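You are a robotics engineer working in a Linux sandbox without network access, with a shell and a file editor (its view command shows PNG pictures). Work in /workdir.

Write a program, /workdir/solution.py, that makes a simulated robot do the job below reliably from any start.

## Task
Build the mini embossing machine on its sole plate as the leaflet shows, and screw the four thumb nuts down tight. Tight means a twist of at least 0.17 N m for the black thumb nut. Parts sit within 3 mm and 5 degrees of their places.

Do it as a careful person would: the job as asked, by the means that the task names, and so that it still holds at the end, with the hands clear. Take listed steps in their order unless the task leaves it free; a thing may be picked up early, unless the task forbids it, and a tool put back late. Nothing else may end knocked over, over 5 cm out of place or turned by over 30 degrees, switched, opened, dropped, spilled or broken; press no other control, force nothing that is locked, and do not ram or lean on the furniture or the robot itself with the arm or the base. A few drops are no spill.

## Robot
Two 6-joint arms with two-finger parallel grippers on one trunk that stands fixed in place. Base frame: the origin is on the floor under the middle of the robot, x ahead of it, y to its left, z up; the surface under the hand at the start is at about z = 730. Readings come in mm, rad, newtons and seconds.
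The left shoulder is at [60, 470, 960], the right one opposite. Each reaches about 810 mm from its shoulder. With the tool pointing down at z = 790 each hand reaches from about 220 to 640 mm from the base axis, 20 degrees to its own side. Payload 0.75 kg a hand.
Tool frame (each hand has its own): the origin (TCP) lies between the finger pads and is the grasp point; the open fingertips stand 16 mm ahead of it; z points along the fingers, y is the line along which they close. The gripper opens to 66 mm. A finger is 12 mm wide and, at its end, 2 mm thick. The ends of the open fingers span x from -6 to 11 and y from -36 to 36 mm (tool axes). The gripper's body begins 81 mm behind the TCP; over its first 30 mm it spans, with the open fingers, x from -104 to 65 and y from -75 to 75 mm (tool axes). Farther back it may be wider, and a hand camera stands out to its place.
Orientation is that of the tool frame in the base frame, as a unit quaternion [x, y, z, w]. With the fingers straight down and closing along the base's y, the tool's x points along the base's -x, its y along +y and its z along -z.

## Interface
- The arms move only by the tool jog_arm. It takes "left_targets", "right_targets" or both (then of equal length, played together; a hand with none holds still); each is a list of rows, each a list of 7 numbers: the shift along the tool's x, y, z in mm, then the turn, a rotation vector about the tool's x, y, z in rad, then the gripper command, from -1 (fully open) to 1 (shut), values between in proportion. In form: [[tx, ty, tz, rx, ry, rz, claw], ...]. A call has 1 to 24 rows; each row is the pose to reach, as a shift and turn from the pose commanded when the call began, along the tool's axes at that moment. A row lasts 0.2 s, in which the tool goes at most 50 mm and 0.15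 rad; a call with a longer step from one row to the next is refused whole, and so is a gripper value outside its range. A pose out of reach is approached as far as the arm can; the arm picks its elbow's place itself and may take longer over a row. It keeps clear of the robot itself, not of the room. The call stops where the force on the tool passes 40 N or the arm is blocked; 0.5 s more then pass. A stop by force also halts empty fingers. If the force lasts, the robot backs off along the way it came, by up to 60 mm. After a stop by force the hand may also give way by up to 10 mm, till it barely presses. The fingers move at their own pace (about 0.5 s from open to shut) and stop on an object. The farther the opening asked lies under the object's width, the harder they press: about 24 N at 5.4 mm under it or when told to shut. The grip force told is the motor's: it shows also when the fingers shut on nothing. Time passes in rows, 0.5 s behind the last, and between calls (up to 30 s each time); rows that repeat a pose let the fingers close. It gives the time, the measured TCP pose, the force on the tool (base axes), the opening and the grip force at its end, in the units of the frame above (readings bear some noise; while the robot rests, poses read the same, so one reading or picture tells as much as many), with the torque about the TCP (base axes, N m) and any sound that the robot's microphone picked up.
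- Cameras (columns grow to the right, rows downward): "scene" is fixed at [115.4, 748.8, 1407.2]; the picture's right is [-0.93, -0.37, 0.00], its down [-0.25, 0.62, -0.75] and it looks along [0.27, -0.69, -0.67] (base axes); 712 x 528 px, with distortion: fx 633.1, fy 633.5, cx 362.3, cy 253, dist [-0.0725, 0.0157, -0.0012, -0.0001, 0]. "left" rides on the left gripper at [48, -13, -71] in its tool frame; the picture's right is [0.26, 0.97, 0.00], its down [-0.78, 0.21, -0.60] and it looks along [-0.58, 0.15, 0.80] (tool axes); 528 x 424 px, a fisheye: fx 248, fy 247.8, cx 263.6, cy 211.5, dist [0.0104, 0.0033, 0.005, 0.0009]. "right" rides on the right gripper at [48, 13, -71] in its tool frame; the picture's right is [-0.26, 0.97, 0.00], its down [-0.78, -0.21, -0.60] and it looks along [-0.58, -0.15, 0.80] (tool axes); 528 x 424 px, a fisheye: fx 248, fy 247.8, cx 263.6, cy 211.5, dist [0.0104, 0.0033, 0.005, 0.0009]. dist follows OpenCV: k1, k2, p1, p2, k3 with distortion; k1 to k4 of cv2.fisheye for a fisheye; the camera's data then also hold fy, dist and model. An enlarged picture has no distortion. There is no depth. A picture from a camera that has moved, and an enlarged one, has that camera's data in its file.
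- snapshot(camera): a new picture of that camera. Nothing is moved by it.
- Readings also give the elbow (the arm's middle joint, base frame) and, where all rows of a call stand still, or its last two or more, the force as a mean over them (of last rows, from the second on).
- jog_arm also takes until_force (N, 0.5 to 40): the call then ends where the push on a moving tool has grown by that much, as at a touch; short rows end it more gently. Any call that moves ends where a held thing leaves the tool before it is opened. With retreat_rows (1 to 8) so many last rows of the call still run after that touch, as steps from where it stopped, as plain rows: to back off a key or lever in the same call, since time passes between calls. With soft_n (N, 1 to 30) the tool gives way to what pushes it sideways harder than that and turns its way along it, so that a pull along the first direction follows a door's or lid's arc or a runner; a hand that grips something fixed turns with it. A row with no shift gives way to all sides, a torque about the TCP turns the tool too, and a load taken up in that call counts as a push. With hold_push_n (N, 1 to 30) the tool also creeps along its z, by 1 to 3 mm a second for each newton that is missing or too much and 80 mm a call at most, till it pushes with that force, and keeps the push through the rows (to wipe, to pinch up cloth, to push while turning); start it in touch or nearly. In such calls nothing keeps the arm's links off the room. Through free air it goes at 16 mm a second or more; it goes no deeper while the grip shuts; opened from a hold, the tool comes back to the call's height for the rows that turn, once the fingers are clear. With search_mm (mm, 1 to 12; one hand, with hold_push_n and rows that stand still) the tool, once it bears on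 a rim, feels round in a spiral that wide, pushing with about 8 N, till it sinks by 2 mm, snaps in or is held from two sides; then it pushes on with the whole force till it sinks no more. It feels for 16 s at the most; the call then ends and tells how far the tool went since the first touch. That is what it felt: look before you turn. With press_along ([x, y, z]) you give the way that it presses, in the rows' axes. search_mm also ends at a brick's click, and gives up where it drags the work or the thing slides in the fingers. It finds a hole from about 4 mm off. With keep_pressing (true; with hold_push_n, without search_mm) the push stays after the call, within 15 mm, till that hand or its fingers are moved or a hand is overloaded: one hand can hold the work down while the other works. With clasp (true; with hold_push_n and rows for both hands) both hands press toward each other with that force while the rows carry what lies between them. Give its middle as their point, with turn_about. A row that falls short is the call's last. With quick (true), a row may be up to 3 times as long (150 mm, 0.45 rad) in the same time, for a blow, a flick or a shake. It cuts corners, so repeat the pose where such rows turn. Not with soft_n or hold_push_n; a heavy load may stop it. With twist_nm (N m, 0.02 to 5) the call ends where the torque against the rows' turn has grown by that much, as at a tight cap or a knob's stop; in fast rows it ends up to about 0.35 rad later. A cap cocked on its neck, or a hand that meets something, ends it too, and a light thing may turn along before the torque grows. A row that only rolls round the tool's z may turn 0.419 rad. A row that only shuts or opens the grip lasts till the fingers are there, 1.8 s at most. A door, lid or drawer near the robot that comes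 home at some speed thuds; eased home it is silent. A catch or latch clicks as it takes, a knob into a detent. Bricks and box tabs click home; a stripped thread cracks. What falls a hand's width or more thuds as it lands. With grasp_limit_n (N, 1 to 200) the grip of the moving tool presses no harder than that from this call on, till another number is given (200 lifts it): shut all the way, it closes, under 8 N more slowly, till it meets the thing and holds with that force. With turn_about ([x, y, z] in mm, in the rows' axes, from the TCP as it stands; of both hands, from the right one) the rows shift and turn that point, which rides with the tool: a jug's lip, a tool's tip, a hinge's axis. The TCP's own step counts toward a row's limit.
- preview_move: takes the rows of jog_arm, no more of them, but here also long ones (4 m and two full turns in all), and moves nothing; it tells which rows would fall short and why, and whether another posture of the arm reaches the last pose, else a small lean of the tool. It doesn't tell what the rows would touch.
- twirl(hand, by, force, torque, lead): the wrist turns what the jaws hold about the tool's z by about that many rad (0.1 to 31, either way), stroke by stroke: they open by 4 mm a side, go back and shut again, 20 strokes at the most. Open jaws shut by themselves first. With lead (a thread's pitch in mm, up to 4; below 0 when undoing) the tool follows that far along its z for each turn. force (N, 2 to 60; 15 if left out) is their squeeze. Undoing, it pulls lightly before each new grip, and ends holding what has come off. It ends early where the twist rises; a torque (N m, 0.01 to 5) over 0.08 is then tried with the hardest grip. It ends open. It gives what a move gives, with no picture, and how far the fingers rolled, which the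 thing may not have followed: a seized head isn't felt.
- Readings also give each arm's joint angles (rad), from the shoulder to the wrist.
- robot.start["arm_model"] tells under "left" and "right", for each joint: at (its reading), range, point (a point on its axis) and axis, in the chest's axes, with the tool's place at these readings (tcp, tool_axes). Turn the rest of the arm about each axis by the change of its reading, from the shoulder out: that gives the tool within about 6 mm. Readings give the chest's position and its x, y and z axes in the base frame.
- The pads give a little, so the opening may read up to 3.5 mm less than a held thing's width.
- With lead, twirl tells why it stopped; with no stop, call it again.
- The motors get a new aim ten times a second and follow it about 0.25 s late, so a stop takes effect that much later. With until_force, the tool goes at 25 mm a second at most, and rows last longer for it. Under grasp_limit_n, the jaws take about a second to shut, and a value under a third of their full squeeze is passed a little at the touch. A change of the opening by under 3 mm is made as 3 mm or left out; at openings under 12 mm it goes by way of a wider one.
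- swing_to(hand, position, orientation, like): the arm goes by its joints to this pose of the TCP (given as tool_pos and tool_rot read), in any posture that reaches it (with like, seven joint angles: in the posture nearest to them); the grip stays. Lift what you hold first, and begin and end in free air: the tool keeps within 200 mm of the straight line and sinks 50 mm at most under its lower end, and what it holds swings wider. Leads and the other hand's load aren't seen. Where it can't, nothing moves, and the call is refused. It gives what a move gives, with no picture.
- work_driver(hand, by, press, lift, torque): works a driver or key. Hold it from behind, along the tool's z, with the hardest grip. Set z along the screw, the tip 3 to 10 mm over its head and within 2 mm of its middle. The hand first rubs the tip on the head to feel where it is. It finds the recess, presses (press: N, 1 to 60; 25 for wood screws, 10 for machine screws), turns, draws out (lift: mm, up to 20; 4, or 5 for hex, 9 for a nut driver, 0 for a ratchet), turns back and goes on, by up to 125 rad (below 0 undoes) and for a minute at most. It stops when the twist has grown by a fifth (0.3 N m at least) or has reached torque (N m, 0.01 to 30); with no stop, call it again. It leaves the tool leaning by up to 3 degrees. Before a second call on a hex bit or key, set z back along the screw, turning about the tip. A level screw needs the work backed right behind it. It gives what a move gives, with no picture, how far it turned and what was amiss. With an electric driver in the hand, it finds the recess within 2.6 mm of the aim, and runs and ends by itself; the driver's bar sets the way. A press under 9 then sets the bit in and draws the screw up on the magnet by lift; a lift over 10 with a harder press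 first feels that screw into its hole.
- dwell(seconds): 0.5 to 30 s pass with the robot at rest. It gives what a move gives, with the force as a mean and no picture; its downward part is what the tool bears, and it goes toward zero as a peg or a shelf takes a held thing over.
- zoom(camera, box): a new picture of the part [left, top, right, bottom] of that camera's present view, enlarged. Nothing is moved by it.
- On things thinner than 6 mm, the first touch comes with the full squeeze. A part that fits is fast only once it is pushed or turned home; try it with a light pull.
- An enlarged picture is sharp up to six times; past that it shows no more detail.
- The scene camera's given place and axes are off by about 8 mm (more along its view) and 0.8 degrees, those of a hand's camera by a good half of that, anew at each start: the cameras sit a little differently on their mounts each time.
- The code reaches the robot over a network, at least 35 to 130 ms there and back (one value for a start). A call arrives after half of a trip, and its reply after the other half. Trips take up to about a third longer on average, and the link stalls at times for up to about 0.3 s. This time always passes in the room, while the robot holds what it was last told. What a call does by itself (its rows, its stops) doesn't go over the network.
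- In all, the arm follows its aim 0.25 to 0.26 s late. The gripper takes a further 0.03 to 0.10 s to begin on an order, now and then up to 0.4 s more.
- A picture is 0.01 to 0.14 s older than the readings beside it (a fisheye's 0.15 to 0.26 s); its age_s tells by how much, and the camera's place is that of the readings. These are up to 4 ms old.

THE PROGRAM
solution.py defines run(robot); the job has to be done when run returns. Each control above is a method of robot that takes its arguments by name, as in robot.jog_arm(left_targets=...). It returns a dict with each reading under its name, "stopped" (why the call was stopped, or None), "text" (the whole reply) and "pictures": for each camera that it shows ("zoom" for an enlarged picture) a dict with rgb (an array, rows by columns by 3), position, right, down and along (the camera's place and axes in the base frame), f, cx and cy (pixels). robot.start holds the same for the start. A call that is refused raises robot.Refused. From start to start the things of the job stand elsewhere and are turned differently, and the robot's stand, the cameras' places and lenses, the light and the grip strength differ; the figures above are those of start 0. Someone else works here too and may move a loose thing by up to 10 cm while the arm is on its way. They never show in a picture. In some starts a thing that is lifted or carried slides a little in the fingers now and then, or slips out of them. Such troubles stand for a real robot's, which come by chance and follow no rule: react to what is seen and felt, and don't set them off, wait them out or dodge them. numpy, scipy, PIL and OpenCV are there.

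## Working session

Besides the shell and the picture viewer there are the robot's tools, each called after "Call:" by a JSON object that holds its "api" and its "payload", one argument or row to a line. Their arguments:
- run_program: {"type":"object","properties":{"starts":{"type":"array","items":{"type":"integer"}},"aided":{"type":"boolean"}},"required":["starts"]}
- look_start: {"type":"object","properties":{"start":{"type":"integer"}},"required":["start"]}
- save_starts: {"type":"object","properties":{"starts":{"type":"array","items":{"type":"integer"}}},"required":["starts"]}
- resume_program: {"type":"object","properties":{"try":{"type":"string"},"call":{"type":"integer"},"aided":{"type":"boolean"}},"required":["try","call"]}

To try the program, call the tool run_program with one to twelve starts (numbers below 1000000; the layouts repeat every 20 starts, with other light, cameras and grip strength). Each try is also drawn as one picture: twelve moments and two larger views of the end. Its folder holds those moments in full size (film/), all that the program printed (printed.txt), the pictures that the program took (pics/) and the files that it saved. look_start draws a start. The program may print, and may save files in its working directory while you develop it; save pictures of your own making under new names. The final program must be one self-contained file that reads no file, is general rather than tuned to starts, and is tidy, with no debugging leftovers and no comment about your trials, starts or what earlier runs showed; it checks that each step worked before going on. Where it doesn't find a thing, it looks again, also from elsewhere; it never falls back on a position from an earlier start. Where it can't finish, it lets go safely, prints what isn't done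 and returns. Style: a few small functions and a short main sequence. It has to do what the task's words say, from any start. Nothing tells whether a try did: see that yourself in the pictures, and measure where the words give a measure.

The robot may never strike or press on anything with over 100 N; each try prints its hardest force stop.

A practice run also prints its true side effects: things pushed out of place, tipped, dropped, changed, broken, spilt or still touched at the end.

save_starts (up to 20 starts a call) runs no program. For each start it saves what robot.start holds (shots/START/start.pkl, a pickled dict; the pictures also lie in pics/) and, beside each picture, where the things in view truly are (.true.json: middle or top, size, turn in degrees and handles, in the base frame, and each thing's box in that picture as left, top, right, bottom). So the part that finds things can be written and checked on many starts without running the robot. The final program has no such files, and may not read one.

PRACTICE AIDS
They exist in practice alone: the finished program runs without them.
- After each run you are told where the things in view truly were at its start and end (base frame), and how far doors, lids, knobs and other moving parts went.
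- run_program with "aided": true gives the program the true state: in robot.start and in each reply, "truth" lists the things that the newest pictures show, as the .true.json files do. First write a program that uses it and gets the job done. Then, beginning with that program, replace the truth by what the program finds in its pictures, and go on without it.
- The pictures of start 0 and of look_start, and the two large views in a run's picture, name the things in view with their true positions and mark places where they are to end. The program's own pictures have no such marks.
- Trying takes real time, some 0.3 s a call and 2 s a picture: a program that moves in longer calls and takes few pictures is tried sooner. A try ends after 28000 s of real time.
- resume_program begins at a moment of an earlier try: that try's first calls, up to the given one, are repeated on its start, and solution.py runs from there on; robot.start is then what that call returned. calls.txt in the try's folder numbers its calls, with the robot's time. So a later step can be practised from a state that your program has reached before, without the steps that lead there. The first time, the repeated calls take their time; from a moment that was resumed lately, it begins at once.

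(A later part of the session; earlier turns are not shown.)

```bash
cd /workdir && ls runs | tail -20; for s in 1 6; do echo == $s; grep -v '   jog\|checkpoint\|scan' runs/022_start$s/log.txt | cut -c1-170; done
```

```text
018_start4
018_start5
018_start6
018_start7
018_start8
018_start9
019_start0
019_start1
020_start0
020_start10
021_start0
021_start10
022_start1
022_start11
022_start15
022_start18
022_start4
022_start5
022_start6
022_start7
== 1
[323 t=310] SURVEY 15 ['cream  0.89 d5 tilt 2/0', 'teal b 0.88 d4 tilt 0/0']
[323 t=310] PICK teal bearing block [-152.  154.   10.] share 0.90 tilt 0 ('left', 'lean', 23, 'w', 14.0, 'open', 32.0, 'cost', 2.3, 'seat')
[328 t=322]  confirm [-1.  -0.7  0.  -0.   0.  -0.2] share 0.85
[335 t=331]  held [-0.  -0.6 -0.  -0.7 -0.1  0.5] share 0.87
[335 t=331] PUT (array([ 0., 46., 16.]), 'lean', 22, 'seat')
[340 t=339]  held [ 0.   0.4 -0.3  2.  -0.4 -0. ] share 0.82
[352 t=353]  lower True [-0.4  0.6 -0.6]
[357 t=357]  inspect [ 0.1  0.4  0.4  1.1 -0.6 -0.3] share 0.90
[357 t=357] PICK teal bearing block [109.   2.  10.] share 0.88 tilt 0 ('right', 'lean', 53, 'w', 14.0, 'open', 24.0, 'cost', 11.6, 'seat')
[362 t=366]  confirm [-4.3  2.7  0.9 -0.1  0.3  0.3] share 0.83
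[370 t=376]  held [-1.1 -0.1  3.2  0.2  0.8 -0.6] share 0.86
[370 t=376] PUT (array([  0., -46.,  10.]), 'lean', 52, 'seat')
[374 t=381]  held [ 0.5  0.3  0.   0.1  0.1 -0.6] share 0.89
[384 t=393]  lower True [ 0.2 -0.2  0.9]
[392 t=401]  inspect [-0.9  1.4  2.  -0.6  1.5 -0.1] share 0.95
[392 t=401] SAY Trying again: the teal bearing block does not sit in its place.
[392 t=401] PICK teal bearing block [  1. -47.  22.] share 1.00 tilt 2 ('right', 'lean', 24, 'w', 14.0, 'open', 32.0, 'cost', 3.2, 'seat')
[396 t=407] SAY Trying again: the teal bearing block is not where it was seen.
[396 t=407] PICK teal bearing block [ -2. -46.  25.] share 1.00 tilt 178 ('right', 'lean', 54, 'w', 14.0, 'open', 32.0, 'cost', 14.8, 'stop')
[400 t=412] SAY Trying again: the teal bearing block is not where it was seen.
[400 t=412] PICK teal bearing block [ -1. -47.  21.] share 1.00 tilt 1 ('right', 'lean', 23, 'w', 14.0, 'open', 32.0, 'cost', 3.3, 'seat')
[404 t=417] SAY Trying again: the teal bearing block is not where it was seen.
[404 t=417] PICK teal bearing block [ -3. -46.  25.] share 1.00 tilt 178 ('right', 'lean', 54, 'w', 14.0, 'open', 32.0, 'cost', 14.8, 'stop')
[408 t=423] SAY Trying again: the teal bearing block is not where it was seen.
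[408 t=423] PICK teal bearing block [ -1. -47.  21.] share 1.00 tilt 1 ('right', 'lean', 23, 'w', 14.0, 'open', 32.0, 'cost', 3.4, 'seat')
[412 t=427] SAY Trying again: the teal bearing block is not where it was seen.
[412 t=427] PICK teal bearing block [ -1. -46.  21.] share 1.00 tilt 180 ('right', 'lean', 53, 'w', 14.0, 'open', 32.0, 'cost', 14.9, 'stop')
[416 t=433] SAY Trying again: the teal bearing block is not where it was seen.
[416 t=433] PICK teal bearing block [ -1. -47.  20.] share 1.00 tilt 1 ('right', 'lean', 23, 'w', 14.0, 'open', 32.0, 'cost', 3.4, 'seat')
[420 t=438]  confirm [ 0.2  0.4  0.6  1.  -0.1  0.1] share 0.88
[427 t=447]  held [ 1.   0.3 -0.5  0.3 -0.2 -0.1] share 0.86
[427 t=447] PUT (array([  0., -46.,  10.]), 'lean', 22, 'seat')
[431 t=449]  held [-0.1 -0.1 -0.1 -0.1  0.3 -0.2] share 0.89
[443 t=464]  lower True [0.2 0.5 0.7]
[448 t=468]  inspect [-0.9  0.2  1.  -0.6 -0.3  0.1] share 0.90
[448 t=468] PICK plain roller [  91. -250.   22.] share 0.80 tilt 0 ('right', 'lean', 10, 'w', 22.0, 'open', 40.0, 'cost', 3.5, 'seat')
[452 t=475]  confirm [ 0.4 -0.4 -0.2  0.  -0.   0.2] share 0.84
[460 t=484]  held [-0.5  0.2 -1.3 -0.4  0.9 -0.2] share 0.79
[460 t=484] PUT (array([ 0.,  0., 30.]), 'lean', 49, 'seat')
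[465 t=492]  held [ 0.1  1.8 -0.3  2.1  0.6 -0.2] share 0.81
[473 t=502]  lower True [ 0.1 -0.5 -0.8]
[483 t=514]  inspect [-1.   0.9 -2.2  0.5  0.9  0.2] share 0.88
[483 t=514] SAY Trying again: the plain roller does not sit in its place.
[483 t=514] PICK plain roller [-2. -1. 31.] share 1.00 tilt 129 ('left', 'lean', 51, 'w', 22.0, 'open', 32.0, 'cost', 5.9, 'seat')
[488 t=525]  confirm [ 0.1 -1.2  0.1  0.6 -0.  -0.5] share 0.81
[497 t=537]  held [ 0.3 -0.6  1.4 -0.1  0.6 -0.1] share 0.76
[497 t=537] PUT (array([ 0.,  0., 30.]), 'lean', 49, 'seat')
[501 t=539]  held [-0.   0.1  0.2 -0.2  0.4  0. ] share 0.79
[509 t=551]  lower False [ 1.8 -0.7  4.8]
[511 t=553]  held [ 0.   0.   0.3 -0.7  0.6  0. ] share 0.79
[511 t=553] PUT (array([ 0.,  0., 30.]), 'lean', 48, 'seat')
[515 t=556]  held [-0.  -0.1 -0.3  0.4 -0.  -0. ] share 0.78
[521 t=563]  lower True [ 0.2 -0.8  1.7]
[530 t=575]  inspect [ 0.4  0.6 -1.3  0.5  1.6  0.8] share 0.81
[530 t=575] PICK feed bed [-108.  393.    7.] share 0.80 tilt 27 ('left', 'lean', 42, 'w', 58.0, 'open', 66.0, 'cost', 3.0, 'seat')
[534 t=580]  confirm [ 0.3  0.3  0.  -0.2 -0.   0.4] share 0.77
[543 t=591]  held [-0.1  0.3  0.1 -0.7 -0.2  0.2] share 0.72
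[543 t=591] PUT (array([-41.,   0.,  10.]), 'lean', 15, 'seat')
[548 t=601]  held [-0.   0.  -0.2  0.1  0.2  0. ] share 0.80
[556 t=611]  lower True [-0.2  0.3  0.8]
[561 t=614]  inspect [-0.1  0.3  0.2  0.  -0.5  0.2] share 0.78
[561 t=614] PICK feed bed [117. 275.  14.] share 0.88 tilt 0 ('left', 'lean', 37, 'w', 56.0, 'open', 66.0, 'cost', 10.8, 'seat')
[565 t=620]  confirm [-0.1  0.8  0.7 -0.  -0.   0.1] share 0.85
[574 t=631]  held [-0.6 -0.9  1.4 -0.1 -0.2 -0.1] share 0.82
[574 t=631] PUT (array([41.,  0., 16.]), 'lean', 37, 'seat')
[579 t=641]  held [-0.2  1.5 -1.   3.2  0.6  0.2] share 0.85
[587 t=651]  lower True [-0.5 -0.4 -1.2]
[592 t=655]  inspect [ 0.1 -0.5 -0.1  0.1 -0.3  0.2] share 0.89
[592 t=655] PICK cream bearing block [-22. 217.  21.] share 0.84 tilt 180 ('left', 'lean', 23, 'w', 14.0, 'open', 32.0, 'cost', 1.4, 'seat')
[597 t=666]  confirm [ 1.1  0.5  0.3 -0.3 -0.   0.1] share 0.73
[604 t=674]  held [-0.7  0.2  0.2 -0.7  0.8  0.3] share 0.72
[604 t=674] PUT (array([ 0., 46., 30.]), 'lean', 22, 'seat')
[608 t=678]  held [-0.2 -0.1  0.1 -0.2  0.5  0.1] share 0.60
[615 t=686]  lower False [ 1.9 -1.7 81.1]
[617 t=687]  held [-0.1 -0.1  0.1 -0.1  0.1  0.1] share 0.59
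[617 t=687] PUT (array([ 0., 46., 30.]), 'lean', 21, 'seat')
[621 t=690]  held [ 0.   0.  -0.1  0.   0.  -0. ] share 0.63
[633 t=703]  lower True [ 0.6 -0.1  1.8]
[638 t=707]  inspect [ 1.4  0.3  0.5 -0.9 -0.8 -0.4] share 0.78
[638 t=707] PICK cream bearing block [72. 80. 26.] share 0.89 tilt 2 ('left', 'lean', 17, 'w', 14.0, 'open', 44.0, 'cost', 10.1, 'stop')
[642 t=734]  confirm [1.8 0.  3.8 0.  2.1 0.2] share 0.82
[650 t=744]  held [-0.2 -0.2 -0.9 -1.5  0.1  0.3] share 0.83
[650 t=744] PUT (array([-145.,    0.,   42.]), 'lean', 15, 'stop')
[655 t=755]  held [-0.   0.2  0.3  0.3  0.1 -0.3] share 0.82
[659 t=760]  lower True [ 0.1 -1.   0.8]
[662 t=764] PICK cream bearing block [-145.    0.   21.] share 1.00 tilt 180 ('right', 'lean', 23, 'w', 14.0, 'open', 32.0, 'cost', 1.5, 'seat')
[667 t=772]  confirm [-1.3 -0.8  0.5  0.  -0.   0.1] share 0.80
[674 t=782]  held [ 0.9 -0.2  0.7  0.4 -0.6  0.1] share 0.84
[674 t=782] PUT (array([  0., -46.,  30.]), 'lean', 22, 'seat')
[679 t=792]  held [ 0.2  0.  -0.1 -0.1 -0.4 -0.3] share 0.69
[688 t=802]  lower True [0.3 0.2 0.8]
[693 t=807]  inspect [-1.4  0.9  2.1  1.2  0.8  0.2] share 0.86
[693 t=807] PICK roller with crank [  21. -266.   34.] share 0.90 tilt 0 ('right', 'lean', 25, 'w', 22.0, 'open', 40.0, 'cost', 2.0, 'seat')
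[698 t=818]  confirm [-0.6 -0.1  0.1  0.   0.  -0.2] share 0.87
[707 t=828]  held [ 0.4 -0.   0.7  1.1  1.1  0.3] share 0.82
[707 t=828] PUT (array([ 0.,  0., 72.]), 'lean', 24, 'seat')
[711 t=832]  held [-0.1  0.7  1.1  0.7  0.4  0.1] share 0.77
[719 t=841]  lower True [1.  0.1 3.3]
[727 t=847]  inspect [ 0.6 -1.1 -0.1  0.1 -2.6  0.6] share 0.77
[727 t=847] PICK orange bearing block [  1. 370.   8.] share 0.91 tilt 22 ('left', 'lean', 0, 'w', 14.0, 'open', 32.0, 'cost', 1.6, 'seat')
[733 t=859]  confirm [-0.4  0.   0.4 -0.  -0.   0.2] share 0.90
[738 t=866]  held [ 0.7 -0.6  0.2  0.2 -1.6  0.2] share 0.83
[738 t=866] PUT (array([ 0., 46., 72.]), 'lean', 21, 'seat')
[742 t=870]  held [-0.9  0.5 -2.8  1.2  5.   0.5] share 0.85
[742 t=870] PUT (array([ 0., 46., 72.]), 'lean', 26, 'seat')
[746 t=873]  held [-0.6  0.1 -1.  -0.   1.8  0.1] share 0.80
[756 t=884]  lower True [-0.1 -1.   0.7]
[765 t=896]  inspect [ 0.1  0.5  0.9  0.  -0.9 -0.2] share 0.93
[765 t=896] PICK orange bearing block [-98. 277.  12.] share 0.86 tilt 0 ('left', 'lean', 45, 'w', 14.0, 'open', 32.0, 'cost', 4.0, 'seat')
[770 t=907] SAY Trying again: the orange bearing block is not where it was seen.
[770 t=907] PICK orange bearing block [-124.  291.   13.] share 1.00 tilt 0 ('left', 'lean', 45, 'w', 14.0, 'open', 32.0, 'cost', 3.9, 'seat')
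[775 t=916]  confirm [-0.6 -1.1 -0.1 -0.   0.  -0.1] share 0.81
[784 t=926]  held [ 0.2 -0.7 -0.2 -0.2 -0.1 -0. ] share 0.82
[784 t=926] PUT (array([  0., -46.,  72.]), 'lean', 45, 'seat')
[789 t=934]  held [ 0.   0.4 -0.2  1.1  0.  -0.1] share 0.83
[799 t=945]  lower True [-0.  -1.   2.8]
[804 t=950]  inspect [-0.1  0.4  0.1  2.7 -0.2 -0.4] share 0.82
[804 t=950] PICK hood [-100. -175.   19.] share 0.91 tilt 0 ('right', 'lean', 30, 'w', 12.0, 'open', 30.0, 'cost', 2.4, 'seat')
[809 t=957]  confirm [-0.   0.1  1.6 -0.1  0.5  0.1] share 0.96
[815 t=965]  held [-0.1 -0.3 -0.1  0.4 -0.6  0.3] share 0.93
[815 t=965] PUT (array([ 0.,  0., 96.]), 'lean', 30, 'seat')
[819 t=968]  held [-0.  -0.   0.1  0.1  0.1 -0. ] share 0.93
[827 t=977]  lower True [-0.6 -0.4  0.3]
[832 t=982]  inspect [ 0.2  0.3 -1.1 -0.2 -0.1  0.2] share 0.97
[912 t=1058] PICK thumb nut [ -76. -417.   -6.] share 0.75 tilt 180 ('right', 'lean', 37, 'w', 23.0, 'open', 33.0, 'cost', 16.2, 'stop')
[917 t=1070]  confirm [-1.  -0.1 -0.1  0.   0.1 -4.5] share 0.79
[922 t=1077]  held [ 0.   0.5 -0.8  1.6 -0.2  1. ] share 0.71
[922 t=1077] PUT (array([-156.,  -50.,   11.]), 'lean', 52, 'stop')
[926 t=1085]  held [ 0.2 -0.1  0.3 -0.4 -1.2  0.6] share 0.59
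[934 t=1093]  lower True [0.9 0.6 3. ]
[937 t=1098] PICK thumb nut [-145.  -50.   11.] share 1.00 tilt 90 ('right', 'lean', 8, 'w', 23.0, 'open', 41.0, 'cost', 7.1, 'stop')
[942 t=1108]  confirm [ 0.1  2.4  0.4  0.8 -0.  -0. ] share 0.72
[950 t=1118]  held [ 0.7  0.3  0.  -0.4 -1.2 -0.2] share 0.81
[950 t=1118] PUT (array([-150.,  -42.,    6.]), 'lean', 22, 'stop')
[954 t=1123]  held [-0.4 -0.  -0.2  0.   0.3 -0.2] share 0.89
[958 t=1128]  lower True [1.  0.9 0.3]
[961 t=1133] PICK thumb nut [-145.  -50.   11.] share 1.00 tilt 62 ('right', 'lean', 39, 'w', 23.0, 'open', 41.0, 'cost', 1.8, 'seat')
[966 t=1142]  confirm [-0.2 -1.5  0.3  0.1 -0.1  0.1] share 0.82
[972 t=1149]  held [ 0.2 -0.5 -0.4 -0.3 -0.6 -0.4] share 0.83
[972 t=1149] PUT (array([-28., -46., 109.]), 'lean', 23, 'seat')
[976 t=1155]  held [ 0.1  0.   0.1  0.   0.3 -0.3] share 0.86
[979 t=1158]  lower True [-0.6  0.1  0.6]
[985 t=1167]  inspect [-0.2 -0.2  5.1 -0.3 -0.2 -4.6] share 0.75
[985 t=1167] STROKE right 140 lean 22
[1030 t=1353]  screwed (True,)
[1035 t=1357]  inspect [-0.9 -0.6  0.1  2.9  3.4 -0.3] share 0.74
[1035 t=1357] STROKE right 150 lean 30
[1070 t=1384] PROBE [-28. -46.] lean 30 grip 28.6 -0.08/-12 0.29/-12 0.42/-12 0.35/-13 0.42/-16 0.40/-20 0.27/-20 0.27/-20 0.15/-20 0.26/-20 0.47/-21 0.54/-21 0.39/-22
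[1073 t=1388] PICK thumb nut [  25. -387.   -6.] share 0.77 tilt 90 ('right', 'lean', 15, 'w', 23.0, 'open', 33.0, 'cost', 7.5, 'stop')
[1077 t=1395]  confirm [ 0.  -0.5 -0.2 -0.2 -0.  -0. ] share 0.59
[1084 t=1403]  held [ 0.4 -0.4 -0.6  0.1  0.1 -0.4] share 0.67
[1084 t=1403] PUT (array([-145.,  -59.,    6.]), 'lean', 13, 'stop')
[1089 t=1413]  held [ 0.  -0.   0.   0.1 -0.1 -0.1] share 0.66
[1092 t=1416]  lower True [-0.7  0.3  0.2]
[1095 t=1421] PICK thumb nut [-145.  -50.   11.] share 1.00 tilt 62 ('left', 'lean', 32, 'w', 23.0, 'open', 41.0, 'cost', 2.1, 'seat')
[1101 t=1434]  confirm [ 0.5  1.2  0.6 -0.1  0.   0.1] share 0.73
[1109 t=1444]  held [-0.6  0.6 -0.3 -0.4  0.5  0.9] share 0.80
[1109 t=1444] PUT (array([-28.,  46., 109.]), 'lean', 31, 'seat')
[1113 t=1449]  held [-0.2 -0.   0.1 -0.  -0.   0.6] share 0.84
[1121 t=1457]  lower True [-0.2  0.4 -1.4]
[1127 t=1466]  inspect [-0.1  0.6  5.6  1.1 -0.8 -0.8] share 0.66
[1127 t=1466] STROKE left 150 lean 22
[1168 t=1641]  screwed (True,)
[1173 t=1646]  inspect [-0.8  1.   1.3  6.2  0.3 -0.1] share 0.73
[1173 t=1646] STROKE left 150 lean 22
[1207 t=1672] PROBE [-28.  46.] lean 22 grip 28.9 0.19/163 0.31/162 0.26/162 0.31/162 0.42/162 0.45/161 0.30/160 0.25/160 0.27/160 0.22/159 0.32/159 0.48/159 0.46/158
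[1210 t=1676] PICK thumb nut [ -25. -365.   10.] share 0.85 tilt 0 ('right', 'lean', 30, 'w', 23.0, 'open', 41.0, 'cost', 2.2, 'seat')
[1215 t=1682]  confirm [ 0.4  0.4  0.2 -0.   0.  -0.6] share 0.85
[1223 t=1691]  held [-0.5  0.4  0.7 -0.   0.2  0.1] share 0.84
[1223 t=1691] PUT (array([ 28., -46., 109.]), 'lean', 30, 'seat')
[1227 t=1696]  held [ 0.3  0.  -0.1  0.2 -0.2 -0.2] share 0.84
[1235 t=1704]  lower True [-0.   0.4  3.6]
[1241 t=1711]  inspect [-0.1 -0.4  5.2  0.4  0.   1.8] share 0.75
[1241 t=1711] STROKE right 105 lean 30
[1309 t=1925]  screwed (True,)
[1314 t=1930]  inspect [ 0.9  0.3  2.  -0.6 -4.1  3.3] share 0.80
[1314 t=1930] STROKE right 105 lean 30
[1347 t=1955] PROBE [ 28. -46.] lean 30 grip 29.6 -0.27/49 0.33/49 0.51/48 0.34/46 0.38/46 0.29/46 0.22/45 0.24/45 0.38/45 0.46/45 0.37/44 0.35/44 0.34/44
[1350 t=1959] PICK thumb nut [ -19. -320.   10.] share 0.80 tilt 0 ('right', 'lean', 0, 'w', 23.0, 'open', 41.0, 'cost', 6.9, 'stop')
[1354 t=1964]  confirm [0.4 0.9 0.1 0.  0.  6.8] share 0.77
[1363 t=1974]  held [-0.1  0.5  1.   0.2  0.9 -0.1] share 0.80
[1363 t=1974] PUT (array([-145.,  -50.,    0.]), 'lean', 1, 'stop')
[1367 t=1979]  held [-0.  -0.   0.   0.   0.1 -0.2] share 0.78
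[1373 t=1985]  lower True [ 0.  -0.1  1.2]
[1376 t=1990] PICK thumb nut [-145.  -50.   10.] share 1.00 tilt 0 ('left', 'lean', 30, 'w', 23.0, 'open', 41.0, 'cost', 2.2, 'seat')
[1381 t=1998]  confirm [ 0.7  0.4 -0.1  0.   0.   6.8] share 0.80
[1388 t=2006]  held [ 0.3  0.5  0.6 -0.1  0.2  0.7] share 0.80
[1388 t=2006] PUT (array([ 28.,  46., 109.]), 'lean', 30, 'seat')
[1392 t=2010]  held [ 0.3  0.1 -0.3  0.   0.2  0.2] share 0.83
[1400 t=2018]  lower True [ 0.7 -0.2  2.1]
[1406 t=2025]  inspect [-0.2  0.3  5.5  0.8 -0.7  0.5] share 0.76
[1406 t=2025] STROKE left 110 lean 30
[1470 t=2221]  screwed (True,)
[1475 t=2226]  inspect [-0.1  0.9  2.8  0.2 -2.8 -8.5] share 0.74
[1475 t=2226] STROKE left 110 lean 30
[1488 t=2248]  screwed (True,)
[1493 t=2253]  inspect [ 0.   0.2  2.8 -1.4 -2.1 -3.5] share 0.74
[1493 t=2253] STROKE left 110 lean 30
[1521 t=2311]  screwed (True,)
[1526 t=2315]  inspect [-0.   1.3  3.3  0.6 -3.   9.9] share 0.73
[1526 t=2315] SAY A thumb nut may not be tight.
[1526 t=2315] STROKE left 110 lean 30
[1556 t=2336] PROBE [28. 46.] lean 30 grip 29.0 -0.25/-38 0.39/-38 0.37/-39 0.46/-39 0.49/-39 0.32/-40 0.30/-40 0.23/-40 0.21/-40 0.39/-40 0.47/-41 0.46/-41 0.43/-42
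== 6
[128 t=128] SURVEY 15 []
[128 t=128] PICK teal bearing block [ 160. -303.   -7.] share 0.88 tilt 0 ('right', 'lean', 22, 'w', 14.0, 'open', 24.0, 'cost', 5.5, 'seat')
[133 t=137]  confirm [-0.   0.3 -0.   0.   0.  -0.1] share 0.83
[142 t=148]  held [ 0.   0.3  0.8  2.8 -0.8  0.7] share 0.86
[142 t=148] PUT (array([  0., -46.,  16.]), 'lean', 22, 'seat')
[147 t=158]  held [-0.1 -0.8 -0.5 -2.9  0.5  0. ] share 0.82
[156 t=170]  lower True [ 0.3 -0.7  0.4]
[165 t=184]  inspect [ 1.7 -0.   2.3  0.4 -0.   0. ] share 0.92
[165 t=184] SAY Trying again: the teal bearing block does not sit in its place.
[165 t=184] PICK teal bearing block [-120.   52.   10.] share 0.89 tilt 0 ('left', 'lean', 0, 'w', 14.0, 'open', 32.0, 'cost', 1.9, 'seat')
[170 t=193]  confirm [ 0.2  1.9  0.2  0.2 -0.   0.1] share 0.85
[175 t=200]  held [ 0.1  0.6 -0.2 -0.2  0.1 -0.4] share 0.85
[175 t=200] PUT (array([ 0., 46., 16.]), 'lean', 0, 'seat')
[179 t=203]  held [ 0.2  0.6 -0.4  1.6  0.1  0.2] share 0.82
[193 t=221]  lower True [-0.1 -0.   0.2]
[198 t=225]  inspect [-0.6  0.2  0.8 -0.1  0.2  0.1] share 0.94
[198 t=225] PICK teal bearing block [  2. -46.  22.] share 1.00 tilt 0 ('right', 'lean', 23, 'w', 14.0, 'open', 32.0, 'cost', 3.0, 'seat')
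[203 t=233]  confirm [ 2.5 -1.  -0.4  0.1 -0.   0. ] share 0.87
[210 t=242]  held [-2.  -0.6 -2.  -0.4  0.2  0.1] share 0.86
[210 t=242] PUT (array([  0., -46.,  10.]), 'lean', 22, 'seat')
[214 t=244]  held [-0.3  0.2 -0.2  0.3  0.1 -0. ] share 0.84
[223 t=256]  lower True [ 0.7 -0.4  0. ]
[228 t=260]  inspect [-0.1  0.4  0.6  0.6  0.3  0.3] share 0.78
[228 t=260] PICK plain roller [  92. -250.   22.] share 0.75 tilt 0 ('right', 'lean', 0, 'w', 22.0, 'open', 40.0, 'cost', 3.0, 'seat')
[232 t=267]  confirm [ 0.6 -0.3 -0.2 -0.  -0.   0.2] share 0.81
[241 t=278]  held [-0.5  0.5 -1.7 -0.5 -0.6  0.5] share 0.73
[241 t=278] PUT (array([ 0.,  0., 30.]), 'lean', 51, 'seat')
[246 t=286]  held [ 0.2 -0.2  0.6  0.1  0.5 -0. ] share 0.76
[250 t=291]  lower True [-0.1  0.1 -0.4]
[259 t=302]  inspect [ 0.1  2.1 -2.8 -1.4 -0.3 -0.1] share 0.89
[259 t=302] SAY Trying again: the plain roller does not sit in its place.
[259 t=302] PICK plain roller [-2. -2. 32.] share 1.00 tilt 130 ('left', 'lean', 16, 'w', 22.0, 'open', 32.0, 'cost', 3.9, 'seat')
[264 t=314]  confirm [ 2.1  0.8  0.  -0.  -0.   1.3] share 0.71
[272 t=324]  held [-0.3  0.6 -1.6  0.2  0.9 -0.3] share 0.80
[272 t=324] PUT (array([ 0.,  0., 30.]), 'lean', 15, 'seat')
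[276 t=326]  held [-0.   0.   0.1 -0.2  0.6  0.1] share 0.76
[282 t=333]  lower True [-0.2  0.1  0.8]
[292 t=348]  inspect [ 0.3 -0.7  2.5  2.6  0.1  0.1] share 0.81
[292 t=348] SAY Trying again: the plain roller does not sit in its place.
[292 t=348] PICK plain roller [ 0. -1. 32.] share 1.00 tilt 3 ('left', 'lean', 50, 'w', 22.0, 'open', 32.0, 'cost', 4.8, 'seat')
[296 t=358]  confirm [-1.  -1.3 -1.   1.9 -0.1 -1.6] share 0.84
[303 t=367]  held [ 0.3 -0.4  0.6 -1.  -0.4 -1.2] share 0.71
[303 t=367] PUT (array([ 0.,  0., 30.]), 'lean', 50, 'seat')
[307 t=370]  held [ 0.3  0.7  1.8 -2.5  0.9  0.5] share 0.77
[315 t=381]  lower True [-0.  -0.1  0.6]
[324 t=392]  inspect [ 0.5 -1.3 -3.7  1.  -0.5  0.5] share 0.84
[324 t=392] SAY Trying again: the plain roller does not sit in its place.
[324 t=392] PICK plain roller [-3.  1. 33.] share 1.00 tilt 130 ('left', 'lean', 14, 'w', 22.0, 'open', 32.0, 'cost', 3.9, 'seat')
[328 t=400]  confirm [ 2.4 -2.1 -0.1  0.  -0.  -1. ] share 0.74
[333 t=407]  held [-0.5  0.6 -2.1 -1.9  0.9  0.2] share 0.80
[333 t=407] PUT (array([ 0.,  0., 30.]), 'lean', 13, 'seat')
[337 t=409]  held [ 0.1 -1.6  0.7  1.5  0.2 -0.1] share 0.76
[345 t=418]  lower True [ 0.3 -0.4  1.8]
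[350 t=422]  inspect [-0.4  1.3  1.   2.  -0.4  0. ] share 0.74
[350 t=422] PICK feed bed [  3. 399.   1.] share 0.81 tilt 8 ('left', 'lean', 7, 'w', 58.0, 'open', 66.0, 'cost', 2.1, 'seat')
[355 t=430]  confirm [-1.  -0.2  0.7  0.  -0.  -0.1] share 0.90
[362 t=439]  held [-0.3  0.6  0.2  0.3 -0.3  0.3] share 0.88
[362 t=439] PUT (array([-41.,   0.,  10.]), 'lean', 15, 'seat')
[366 t=445]  held [-0.1 -0.1  0.  -0.2  0.2  0. ] share 0.88
[374 t=456]  lower False [ 2.2 -2.1  8.2]
[376 t=459]  held [ 0.  -0.1  0.1 -0.3 -0.   0.1] share 0.88
[376 t=459] PUT (array([-41.,   0.,  10.]), 'lean', 15, 'seat')
[380 t=461]  held [-0.  0.  0.  0.  0. -0.] share 0.88
[385 t=469]  lower True [ 0.1 -1.5  0.1]
[390 t=472]  inspect [ 0.1  1.2  0.2 -0.1 -0.3  0. ] share 0.90
[390 t=472] PICK feed bed [-135.  388.    9.] share 0.89 tilt 20 ('left', 'lean', 7, 'w', 56.0, 'open', 66.0, 'cost', 7.5, 'seat')
[394 t=478]  confirm [ 2.3 -0.3  0.6  0.1 -0.3  0.2] share 0.88
[401 t=487]  held [-0.5 -0.4 -0.  -0.1  0.3  0.4] share 0.86
[401 t=487] PUT (array([41.,  0., 16.]), 'lean', 22, 'seat')
[406 t=494]  held [ 0.1 -0.1  0.  -0.5 -0.1  0.1] share 0.81
[415 t=506]  lower True [-0.5  0.8 -2.1]
[420 t=510]  inspect [-0.6  0.8  0.1 -0.1 -0.4  0. ] share 0.90
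[420 t=510] PICK cream bearing block [-131.  228.   19.] share 0.89 tilt 0 ('left', 'lean', 7, 'w', 14.0, 'open', 32.0, 'cost', 0.9, 'seat')
[424 t=515]  confirm [-1.1  1.7  2.4  0.1 -0.   0. ] share 0.78
[430 t=522]  held [ 0.1  1.6  0.1  1.6  0.2 -0.3] share 0.87
[430 t=522] PUT (array([ 0., 46., 30.]), 'lean', 7, 'seat')
[435 t=530]  held [ 0.1 -1.5  0.1 -2.2 -0.1 -0. ] share 0.71
[445 t=544]  lower True [-0.4  0.3  0.4]
[450 t=549]  inspect [ 0.6 -0.6  2.1  0.1 -0.2  0.3] share 0.86
[450 t=549] PICK cream bearing block [124. 129.  21.] share 0.90 tilt 0 ('left', 'lean', 32, 'w', 14.0, 'open', 44.0, 'cost', 4.5, 'seat')
[455 t=560]  confirm [0.5 1.8 0.1 0.1 0.  0.1] share 0.83
[464 t=571]  held [ 0.2 -0.8 -1.1 -2.2 -0.9 -0.8] share 0.85
[464 t=571] PUT (array([  0., -46.,  72.]), 'lean', 29, 'seat')
[469 t=581]  held [ 0.   0.3 -0.3  1.9 -0.8 -0.1] share 0.75
[478 t=591]  lower True [-0.7  0.7  0.6]
[483 t=595]  inspect [ 1.3  0.5 -0.8 -0.7  0.1  0. ] share 0.66
[483 t=595] PICK roller with crank [  21. -267.   34.] share 0.91 tilt 0 ('right', 'lean', 12, 'w', 22.0, 'open', 40.0, 'cost', 1.1, 'seat')
[488 t=602]  confirm [-0.9  0.2 -0.1  0.   0.  -0.3] share 0.81
[496 t=611]  held [ 0.3  0.4  1.3  0.7  0.6 -0.1] share 0.79
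[496 t=611] PUT (array([ 0.,  0., 72.]), 'lean', 13, 'seat')
[500 t=615]  held [ 0.   1.   0.5 -0.8  0.2 -0.1] share 0.73
[506 t=622]  lower True [0.4 0.9 3.9]
[511 t=626]  inspect [-0.5  0.4  2.2  1.3 -0.7 -0.6] share 0.76
[511 t=626] PICK orange bearing block [-12. 248.  12.] share 0.94 tilt 0 ('left', 'lean', 7, 'w', 14.0, 'open', 32.0, 'cost', 1.4, 'seat')
[516 t=634]  confirm [ 0.8  0.2  0.2 -0.2  0.  -0. ] share 0.89
[525 t=644]  held [ 0.2 -0.9  1.  -1.1 -1.   0.3] share 0.89
[525 t=644] PUT (array([ 0., 46., 78.]), 'lean', 7, 'seat')
[529 t=648]  held [-0.8 -0.3 -1.2 -0.4  2.2 -0.5] share 0.88
[539 t=661]  lower True [ 0.1 -0.9 -0.3]
[547 t=667]  inspect [-1.1  0.1  0.6  0.2  0.6 -0.6] share 0.96
[547 t=667] PICK orange bearing block [-84. 189.  12.] share 0.94 tilt 0 ('left', 'lean', 30, 'w', 14.0, 'open', 32.0, 'cost', 2.5, 'seat')
[552 t=677]  confirm [-0.5  1.2  0.1  0.1  0.  -0.1] share 0.89
[561 t=687]  held [ 0.5  0.1  1.2 -1.1  1.1  0.2] share 0.88
[561 t=687] PUT (array([  0., -46.,  72.]), 'lean', 29, 'seat')
[566 t=695]  held [ 0.1 -0.4  0.1 -1.  -0.6 -0.1] share 0.84
[576 t=709]  lower False [ 1.5 -1.7 37.5]
[578 t=710]  held [ 0.4 -0.   0.5  0.  -0.7  0.1] share 0.84
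[578 t=710] PUT (array([  0., -46.,  72.]), 'lean', 30, 'seat')
[582 t=712]  held [-0.1  0.3 -0.2  0.8  0.7  0.1] share 0.81
[591 t=724]  lower False [ 1.4 -2.7 36.6]
[593 t=726]  held [ 0.3 -0.4  0.7 -0.9 -0.6  0.4] share 0.85
[593 t=726] PUT (array([  0., -46.,  78.]), 'lean', 30, 'seat')
[597 t=728]  held [ 0.1 -0.1  0.  -0.2 -0.5 -0.1] share 0.84
[601 t=732]  lower True [-0.4 -0.3 -0.3]
[610 t=746]  inspect [ 1.   0.   1.   0.  -0.2 -1.1] share 0.93
[610 t=746] PICK hood [ -99. -175.   20.] share 0.89 tilt 0 ('right', 'lean', 15, 'w', 12.0, 'open', 30.0, 'cost', 1.6, 'seat')
[616 t=758]  confirm [ 0.8 -0.4  0.4 -0.3 -0.2  0.1] share 0.93
[624 t=767]  held [ 0.5 -0.2 -0.2  0.1  0.9  0.2] share 0.91
[624 t=767] PUT (array([ 0.,  0., 96.]), 'lean', 15, 'seat')
[629 t=775]  held [-0.   0.   0.3  0.4 -0.5 -0.1] share 0.92
[637 t=783]  lower True [ 0.4 -0.1 -0.4]
[642 t=788]  inspect [ 0.4 -1.  -1.2  0.3  0.6  0.2] share 0.94
[642 t=788] PICK thumb nut [ -64. -416.   -6.] share 0.70 tilt 180 ('right', 'lean', 38, 'w', 23.0, 'open', 33.0, 'cost', 15.9, 'stop')
[646 t=794]  confirm [-1.4 -0.1 -0.1 -0.   0.  -3.9] share 0.74
[653 t=802]  held [ 0.2  0.6 -0.7 -1.5 -0.3  1.1] share 0.68
[653 t=802] PUT (array([-156.,  -50.,   11.]), 'lean', 52, 'stop')
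[657 t=809]  held [ 0.  -0.1  0.1  0.2 -0.8  1.4] share 0.64
[664 t=817]  lower False [1.7 0.6 5.9]
[666 t=818]  held [ 0.1 -0.1  0.5  2.4  0.3  0.7] share 0.62
[666 t=818] PUT (array([-156.,  -50.,   11.]), 'lean', 52, 'stop')
[670 t=822]  held [ 0.  -0.   0.1  0.1 -0.3  0.5] share 0.60
[674 t=828]  lower False [1.5 0.9 6.5]
[676 t=829]  held [-0.   0.  -0.   0.  -0.2  0.1] share 0.60
[676 t=829] PUT (array([-156.,  -50.,   11.]), 'lean', 51, 'stop')
[680 t=833]  held [-0.1 -0.  -0.1 -0.1  0.3  0.4] share 0.62
[684 t=838]  lower False [0.8 1.2 7.9]
[686 t=840]  held [-0.   0.  -0.  -0.1 -0.   0.6] share 0.62
[686 t=840] PUT (array([-156.,  -50.,   11.]), 'lean', 52, 'stop')
[690 t=844]  held [-0.  -0.   0.  -0.1  0.1  0.1] share 0.61
[694 t=849]  lower False [1.8 0.1 5.5]
[696 t=850]  held [-0.   0.  -0.2 -0.  -0.1  0.4] share 0.62
[702 t=861]  lower True [0.8 1.  1.6]
[705 t=866] SAY Trying again: the thumb nut does not go down.
[705 t=866] PICK thumb nut [ -64. -417.   -6.] share 1.00 tilt 180 ('right', 'lean', 38, 'w', 23.0, 'open', 33.0, 'cost', 15.8, 'stop')
[709 t=870]  confirm [ 1.5  0.9 -0.1 -0.   0.  -0.4] share 0.79
[716 t=878]  held [ 0.2  0.5 -0.7 -1.5 -0.1  1. ] share 0.67
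[716 t=878] PUT (array([-156.,  -50.,   11.]), 'lean', 52, 'stop')
[720 t=885]  held [-0.1  0.1 -0.3  2.9  0.3  0.4] share 0.58
[728 t=894]  lower False [ 1.6 -4.4 12.1]
[730 t=895]  held [ 0.3 -0.2  1.1  0.3 -1.2  0.3] share 0.61
[730 t=895] PUT (array([-156.,  -50.,   11.]), 'lean', 52, 'stop')
[734 t=899]  held [-0.1 -0.  -0.1 -0.1  0.   0.3] share 0.61
[738 t=904]  lower False [ 0.2 -1.1  7.1]
[740 t=905]  held [ 0.   0.   0.  -0.  -0.4  0.2] share 0.62
[740 t=905] PUT (array([-156.,  -50.,   11.]), 'lean', 51, 'stop')
[744 t=909]  held [-0.  -0.  -0.   0.   0.2  0.5] share 0.61
[749 t=915]  lower True [ 2.4 -0.3  4.5]
[752 t=920] PICK thumb nut [-145.  -50.   11.] share 1.00 tilt 90 ('right', 'lean', 8, 'w', 23.0, 'open', 41.0, 'cost', 6.8, 'stop')
[757 t=929]  confirm [ 0.1  2.3  1.9  1.  -0.  -0. ] share 0.71
[765 t=938]  held [ 0.9  0.3  0.1 -0.3 -1.  -0.1] share 0.81
[765 t=938] PUT (array([-150.,  -42.,    6.]), 'lean', 21, 'stop')
[769 t=944]  held [-0.4  0.  -0.2  0.1  0.3 -0. ] share 0.89
[772 t=948]  lower True [-0.1 -0.7 -0.1]
[775 t=953] PICK thumb nut [-145.  -50.   11.] share 1.00 tilt 62 ('right', 'lean', 39, 'w', 23.0, 'open', 41.0, 'cost', 1.7, 'seat')
[780 t=962]  confirm [-0.7 -0.3  1.  -0.4 -0.1 -0.2] share 0.77
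[787 t=970]  held [ 0.1 -0.4 -0.  -0.3 -0.7 -0.9] share 0.80
[787 t=970] PUT (array([-28., -46., 109.]), 'lean', 23, 'seat')
[792 t=977]  held [ 0.  -0.   0.2  0.   0.5 -0.4] share 0.86
[800 t=985]  lower True [ 0.3 -0.4  0.3]
[806 t=992]  inspect [ 0.1 -0.3  5.7 -0.7 -0.5 -5.9] share 0.79
[806 t=992] STROKE right 205 lean 0
[869 t=1171]  screwed (True,)
[871 t=1171]  inspect [-0.5 -0.1  1.1 -2.7 -0.  -3.6] share 0.79
[871 t=1171] STROKE right 205 lean 0
[902 t=1190] PROBE [-28. -46.] lean 0 grip 32.9 -0.03/-79 0.33/-79 0.22/-80 0.16/-80 0.25/-80 0.40/-81 0.41/-85 0.38/-85 0.27/-85 0.24/-86 0.15/-86 0.32/-86 0.48/-86
[905 t=1195] PICK thumb nut [-142. -401.   -6.] share 0.73 tilt 0 ('right', 'lean', 15, 'w', 23.0, 'open', 41.0, 'cost', 1.4, 'seat')
[909 t=1200]  confirm [-0.4  1.4 -0.1  0.  -0.  -5.2] share 0.81
[916 t=1208]  held [-1.  -0.4  0.  -0.2 -0.5 -0.4] share 0.78
[916 t=1208] PUT (array([ 28., -46., 109.]), 'lean', 15, 'seat')
[921 t=1216]  held [ 0.1 -0.   0.1 -0.   0.3 -0.4] share 0.83
[929 t=1224]  lower True [-0.5  0.4 -0.8]
[935 t=1233]  inspect [-0.6 -0.2  5.6 -0.5 -0.5 -5.2] share 0.79
[935 t=1233] STROKE right 140 lean 22
[991 t=1450]  screwed (True,)
[996 t=1455]  inspect [-0.7 -0.9  1.1  0.2  2.1  2.8] share 0.78
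[996 t=1455] STROKE right 140 lean 22
[1027 t=1476] PROBE [ 28. -46.] lean 22 grip 33.2 -0.11/5 0.39/5 0.37/4 0.26/4 0.23/4 0.28/4 0.35/4 0.30/3 0.34/3 0.27/3 0.23/3 0.34/3 0.45/2
[1030 t=1481] PICK thumb nut [  74. -361.   11.] share 0.69 tilt 0 ('right', 'lean', 30, 'w', 23.0, 'open', 41.0, 'cost', 2.3, 'seat')
[1034 t=1485]  confirm [-0.6 -0.2 -0.  -0.   0.  -0.7] share 0.88
[1043 t=1495]  held [-0.8  0.5  0.6  0.1  0.1 -0.3] share 0.84
[1043 t=1495] PUT (array([-28.,  46., 109.]), 'lean', 30, 'seat')
[1047 t=1500]  held [ 0.1 -0.1 -0.  -0.1 -0.1 -0.2] share 0.85
[1055 t=1508]  lower True [ 0.1  0.5 -1.1]
[1061 t=1515]  inspect [ 0.  -0.5  4.7  0.2  0.  -0.1] share 0.81
[1061 t=1515] STROKE left 205 lean 0
[1124 t=1705]  screwed (True,)
[1126 t=1705]  inspect [ 0.3 -0.2  2.   0.8 -0.1  8.2] share 0.64
[1126 t=1705] STROKE left 205 lean 0
[1158 t=1725] PROBE [-28.  46.] lean 1 grip 32.6 0.03/-155 0.38/-156 0.41/-160 0.46/-164 0.38/-165 0.36/-165 0.15/-165 0.19/-165 0.21/-165 0.40/-166 0.39/-168 0.35/-168 0
[1161 t=1729] PICK thumb nut [-120. -299.   10.] share 0.83 tilt 0 ('right', 'lean', 8, 'w', 23.0, 'open', 41.0, 'cost', 5.9, 'stop')
[1166 t=1737]  confirm [-0.8 -1.9  0.3 -0.  -0.  -0.1] share 0.80
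[1174 t=1746]  held [-0.4  0.  -0.9  1.   0.7  0.4] share 0.66
[1174 t=1746] PUT (array([-145.,  -50.,    0.]), 'lean', 8, 'stop')
[1178 t=1753]  held [ 0.1 -0.1 -0.1 -0.4 -0.4  1.1] share 0.61
[1182 t=1758]  lower True [-0.4 -1.  -0.6]
[1185 t=1763] PICK thumb nut [-145.  -50.   10.] share 1.00 tilt 0 ('left', 'lean', 15, 'w', 23.0, 'open', 41.0, 'cost', 1.2, 'seat')
[1190 t=1771]  confirm [ 2.   0.1  0.1 -0.   0.  -1.6] share 0.72
[1200 t=1782]  held [ 0.7  0.3  2.  -0.5  0.6  0.7] share 0.77
[1200 t=1782] PUT (array([ 28.,  46., 109.]), 'lean', 16, 'seat')
[1204 t=1786]  held [ 0.2  0.1 -0.2  0.1 -0.1  0.9] share 0.79
[1210 t=1792]  lower True [0.3 0.3 0.2]
[1216 t=1800]  inspect [-0.7  0.5  6.3  0.3  1.3  3.5] share 0.69
[1216 t=1800] STROKE left 145 lean 22
[1265 t=1988]  screwed (True,)
[1270 t=1992]  inspect [-0.8 -0.9  3.6 -0.9 -0.3  6.8] share 0.76
[1270 t=1992] STROKE left 145 lean 22
[1283 t=2016]  screwed (True,)
[1288 t=2021]  inspect [-0.4 -1.6  3.2 -1.5  0.8 -6.2] share 0.78
[1288 t=2021] STROKE left 145 lean 22
[1301 t=2044]  screwed (True,)
[1306 t=2049]  inspect [-1.  -0.9  2.5 -1.3  0.6 -1.8] share 0.79
[1306 t=2049] STROKE left 145 lean 22
[1340 t=2075] PROBE [28. 46.] lean 22 grip 32.8 0.20/-47 0.28/-47 0.21/-47 0.26/-47 0.36/-48 0.34/-49 0.28/-49 0.29/-49 0.26/-50 0.24/-50 0.42/-50 0.51/-50 0.43/-51
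```

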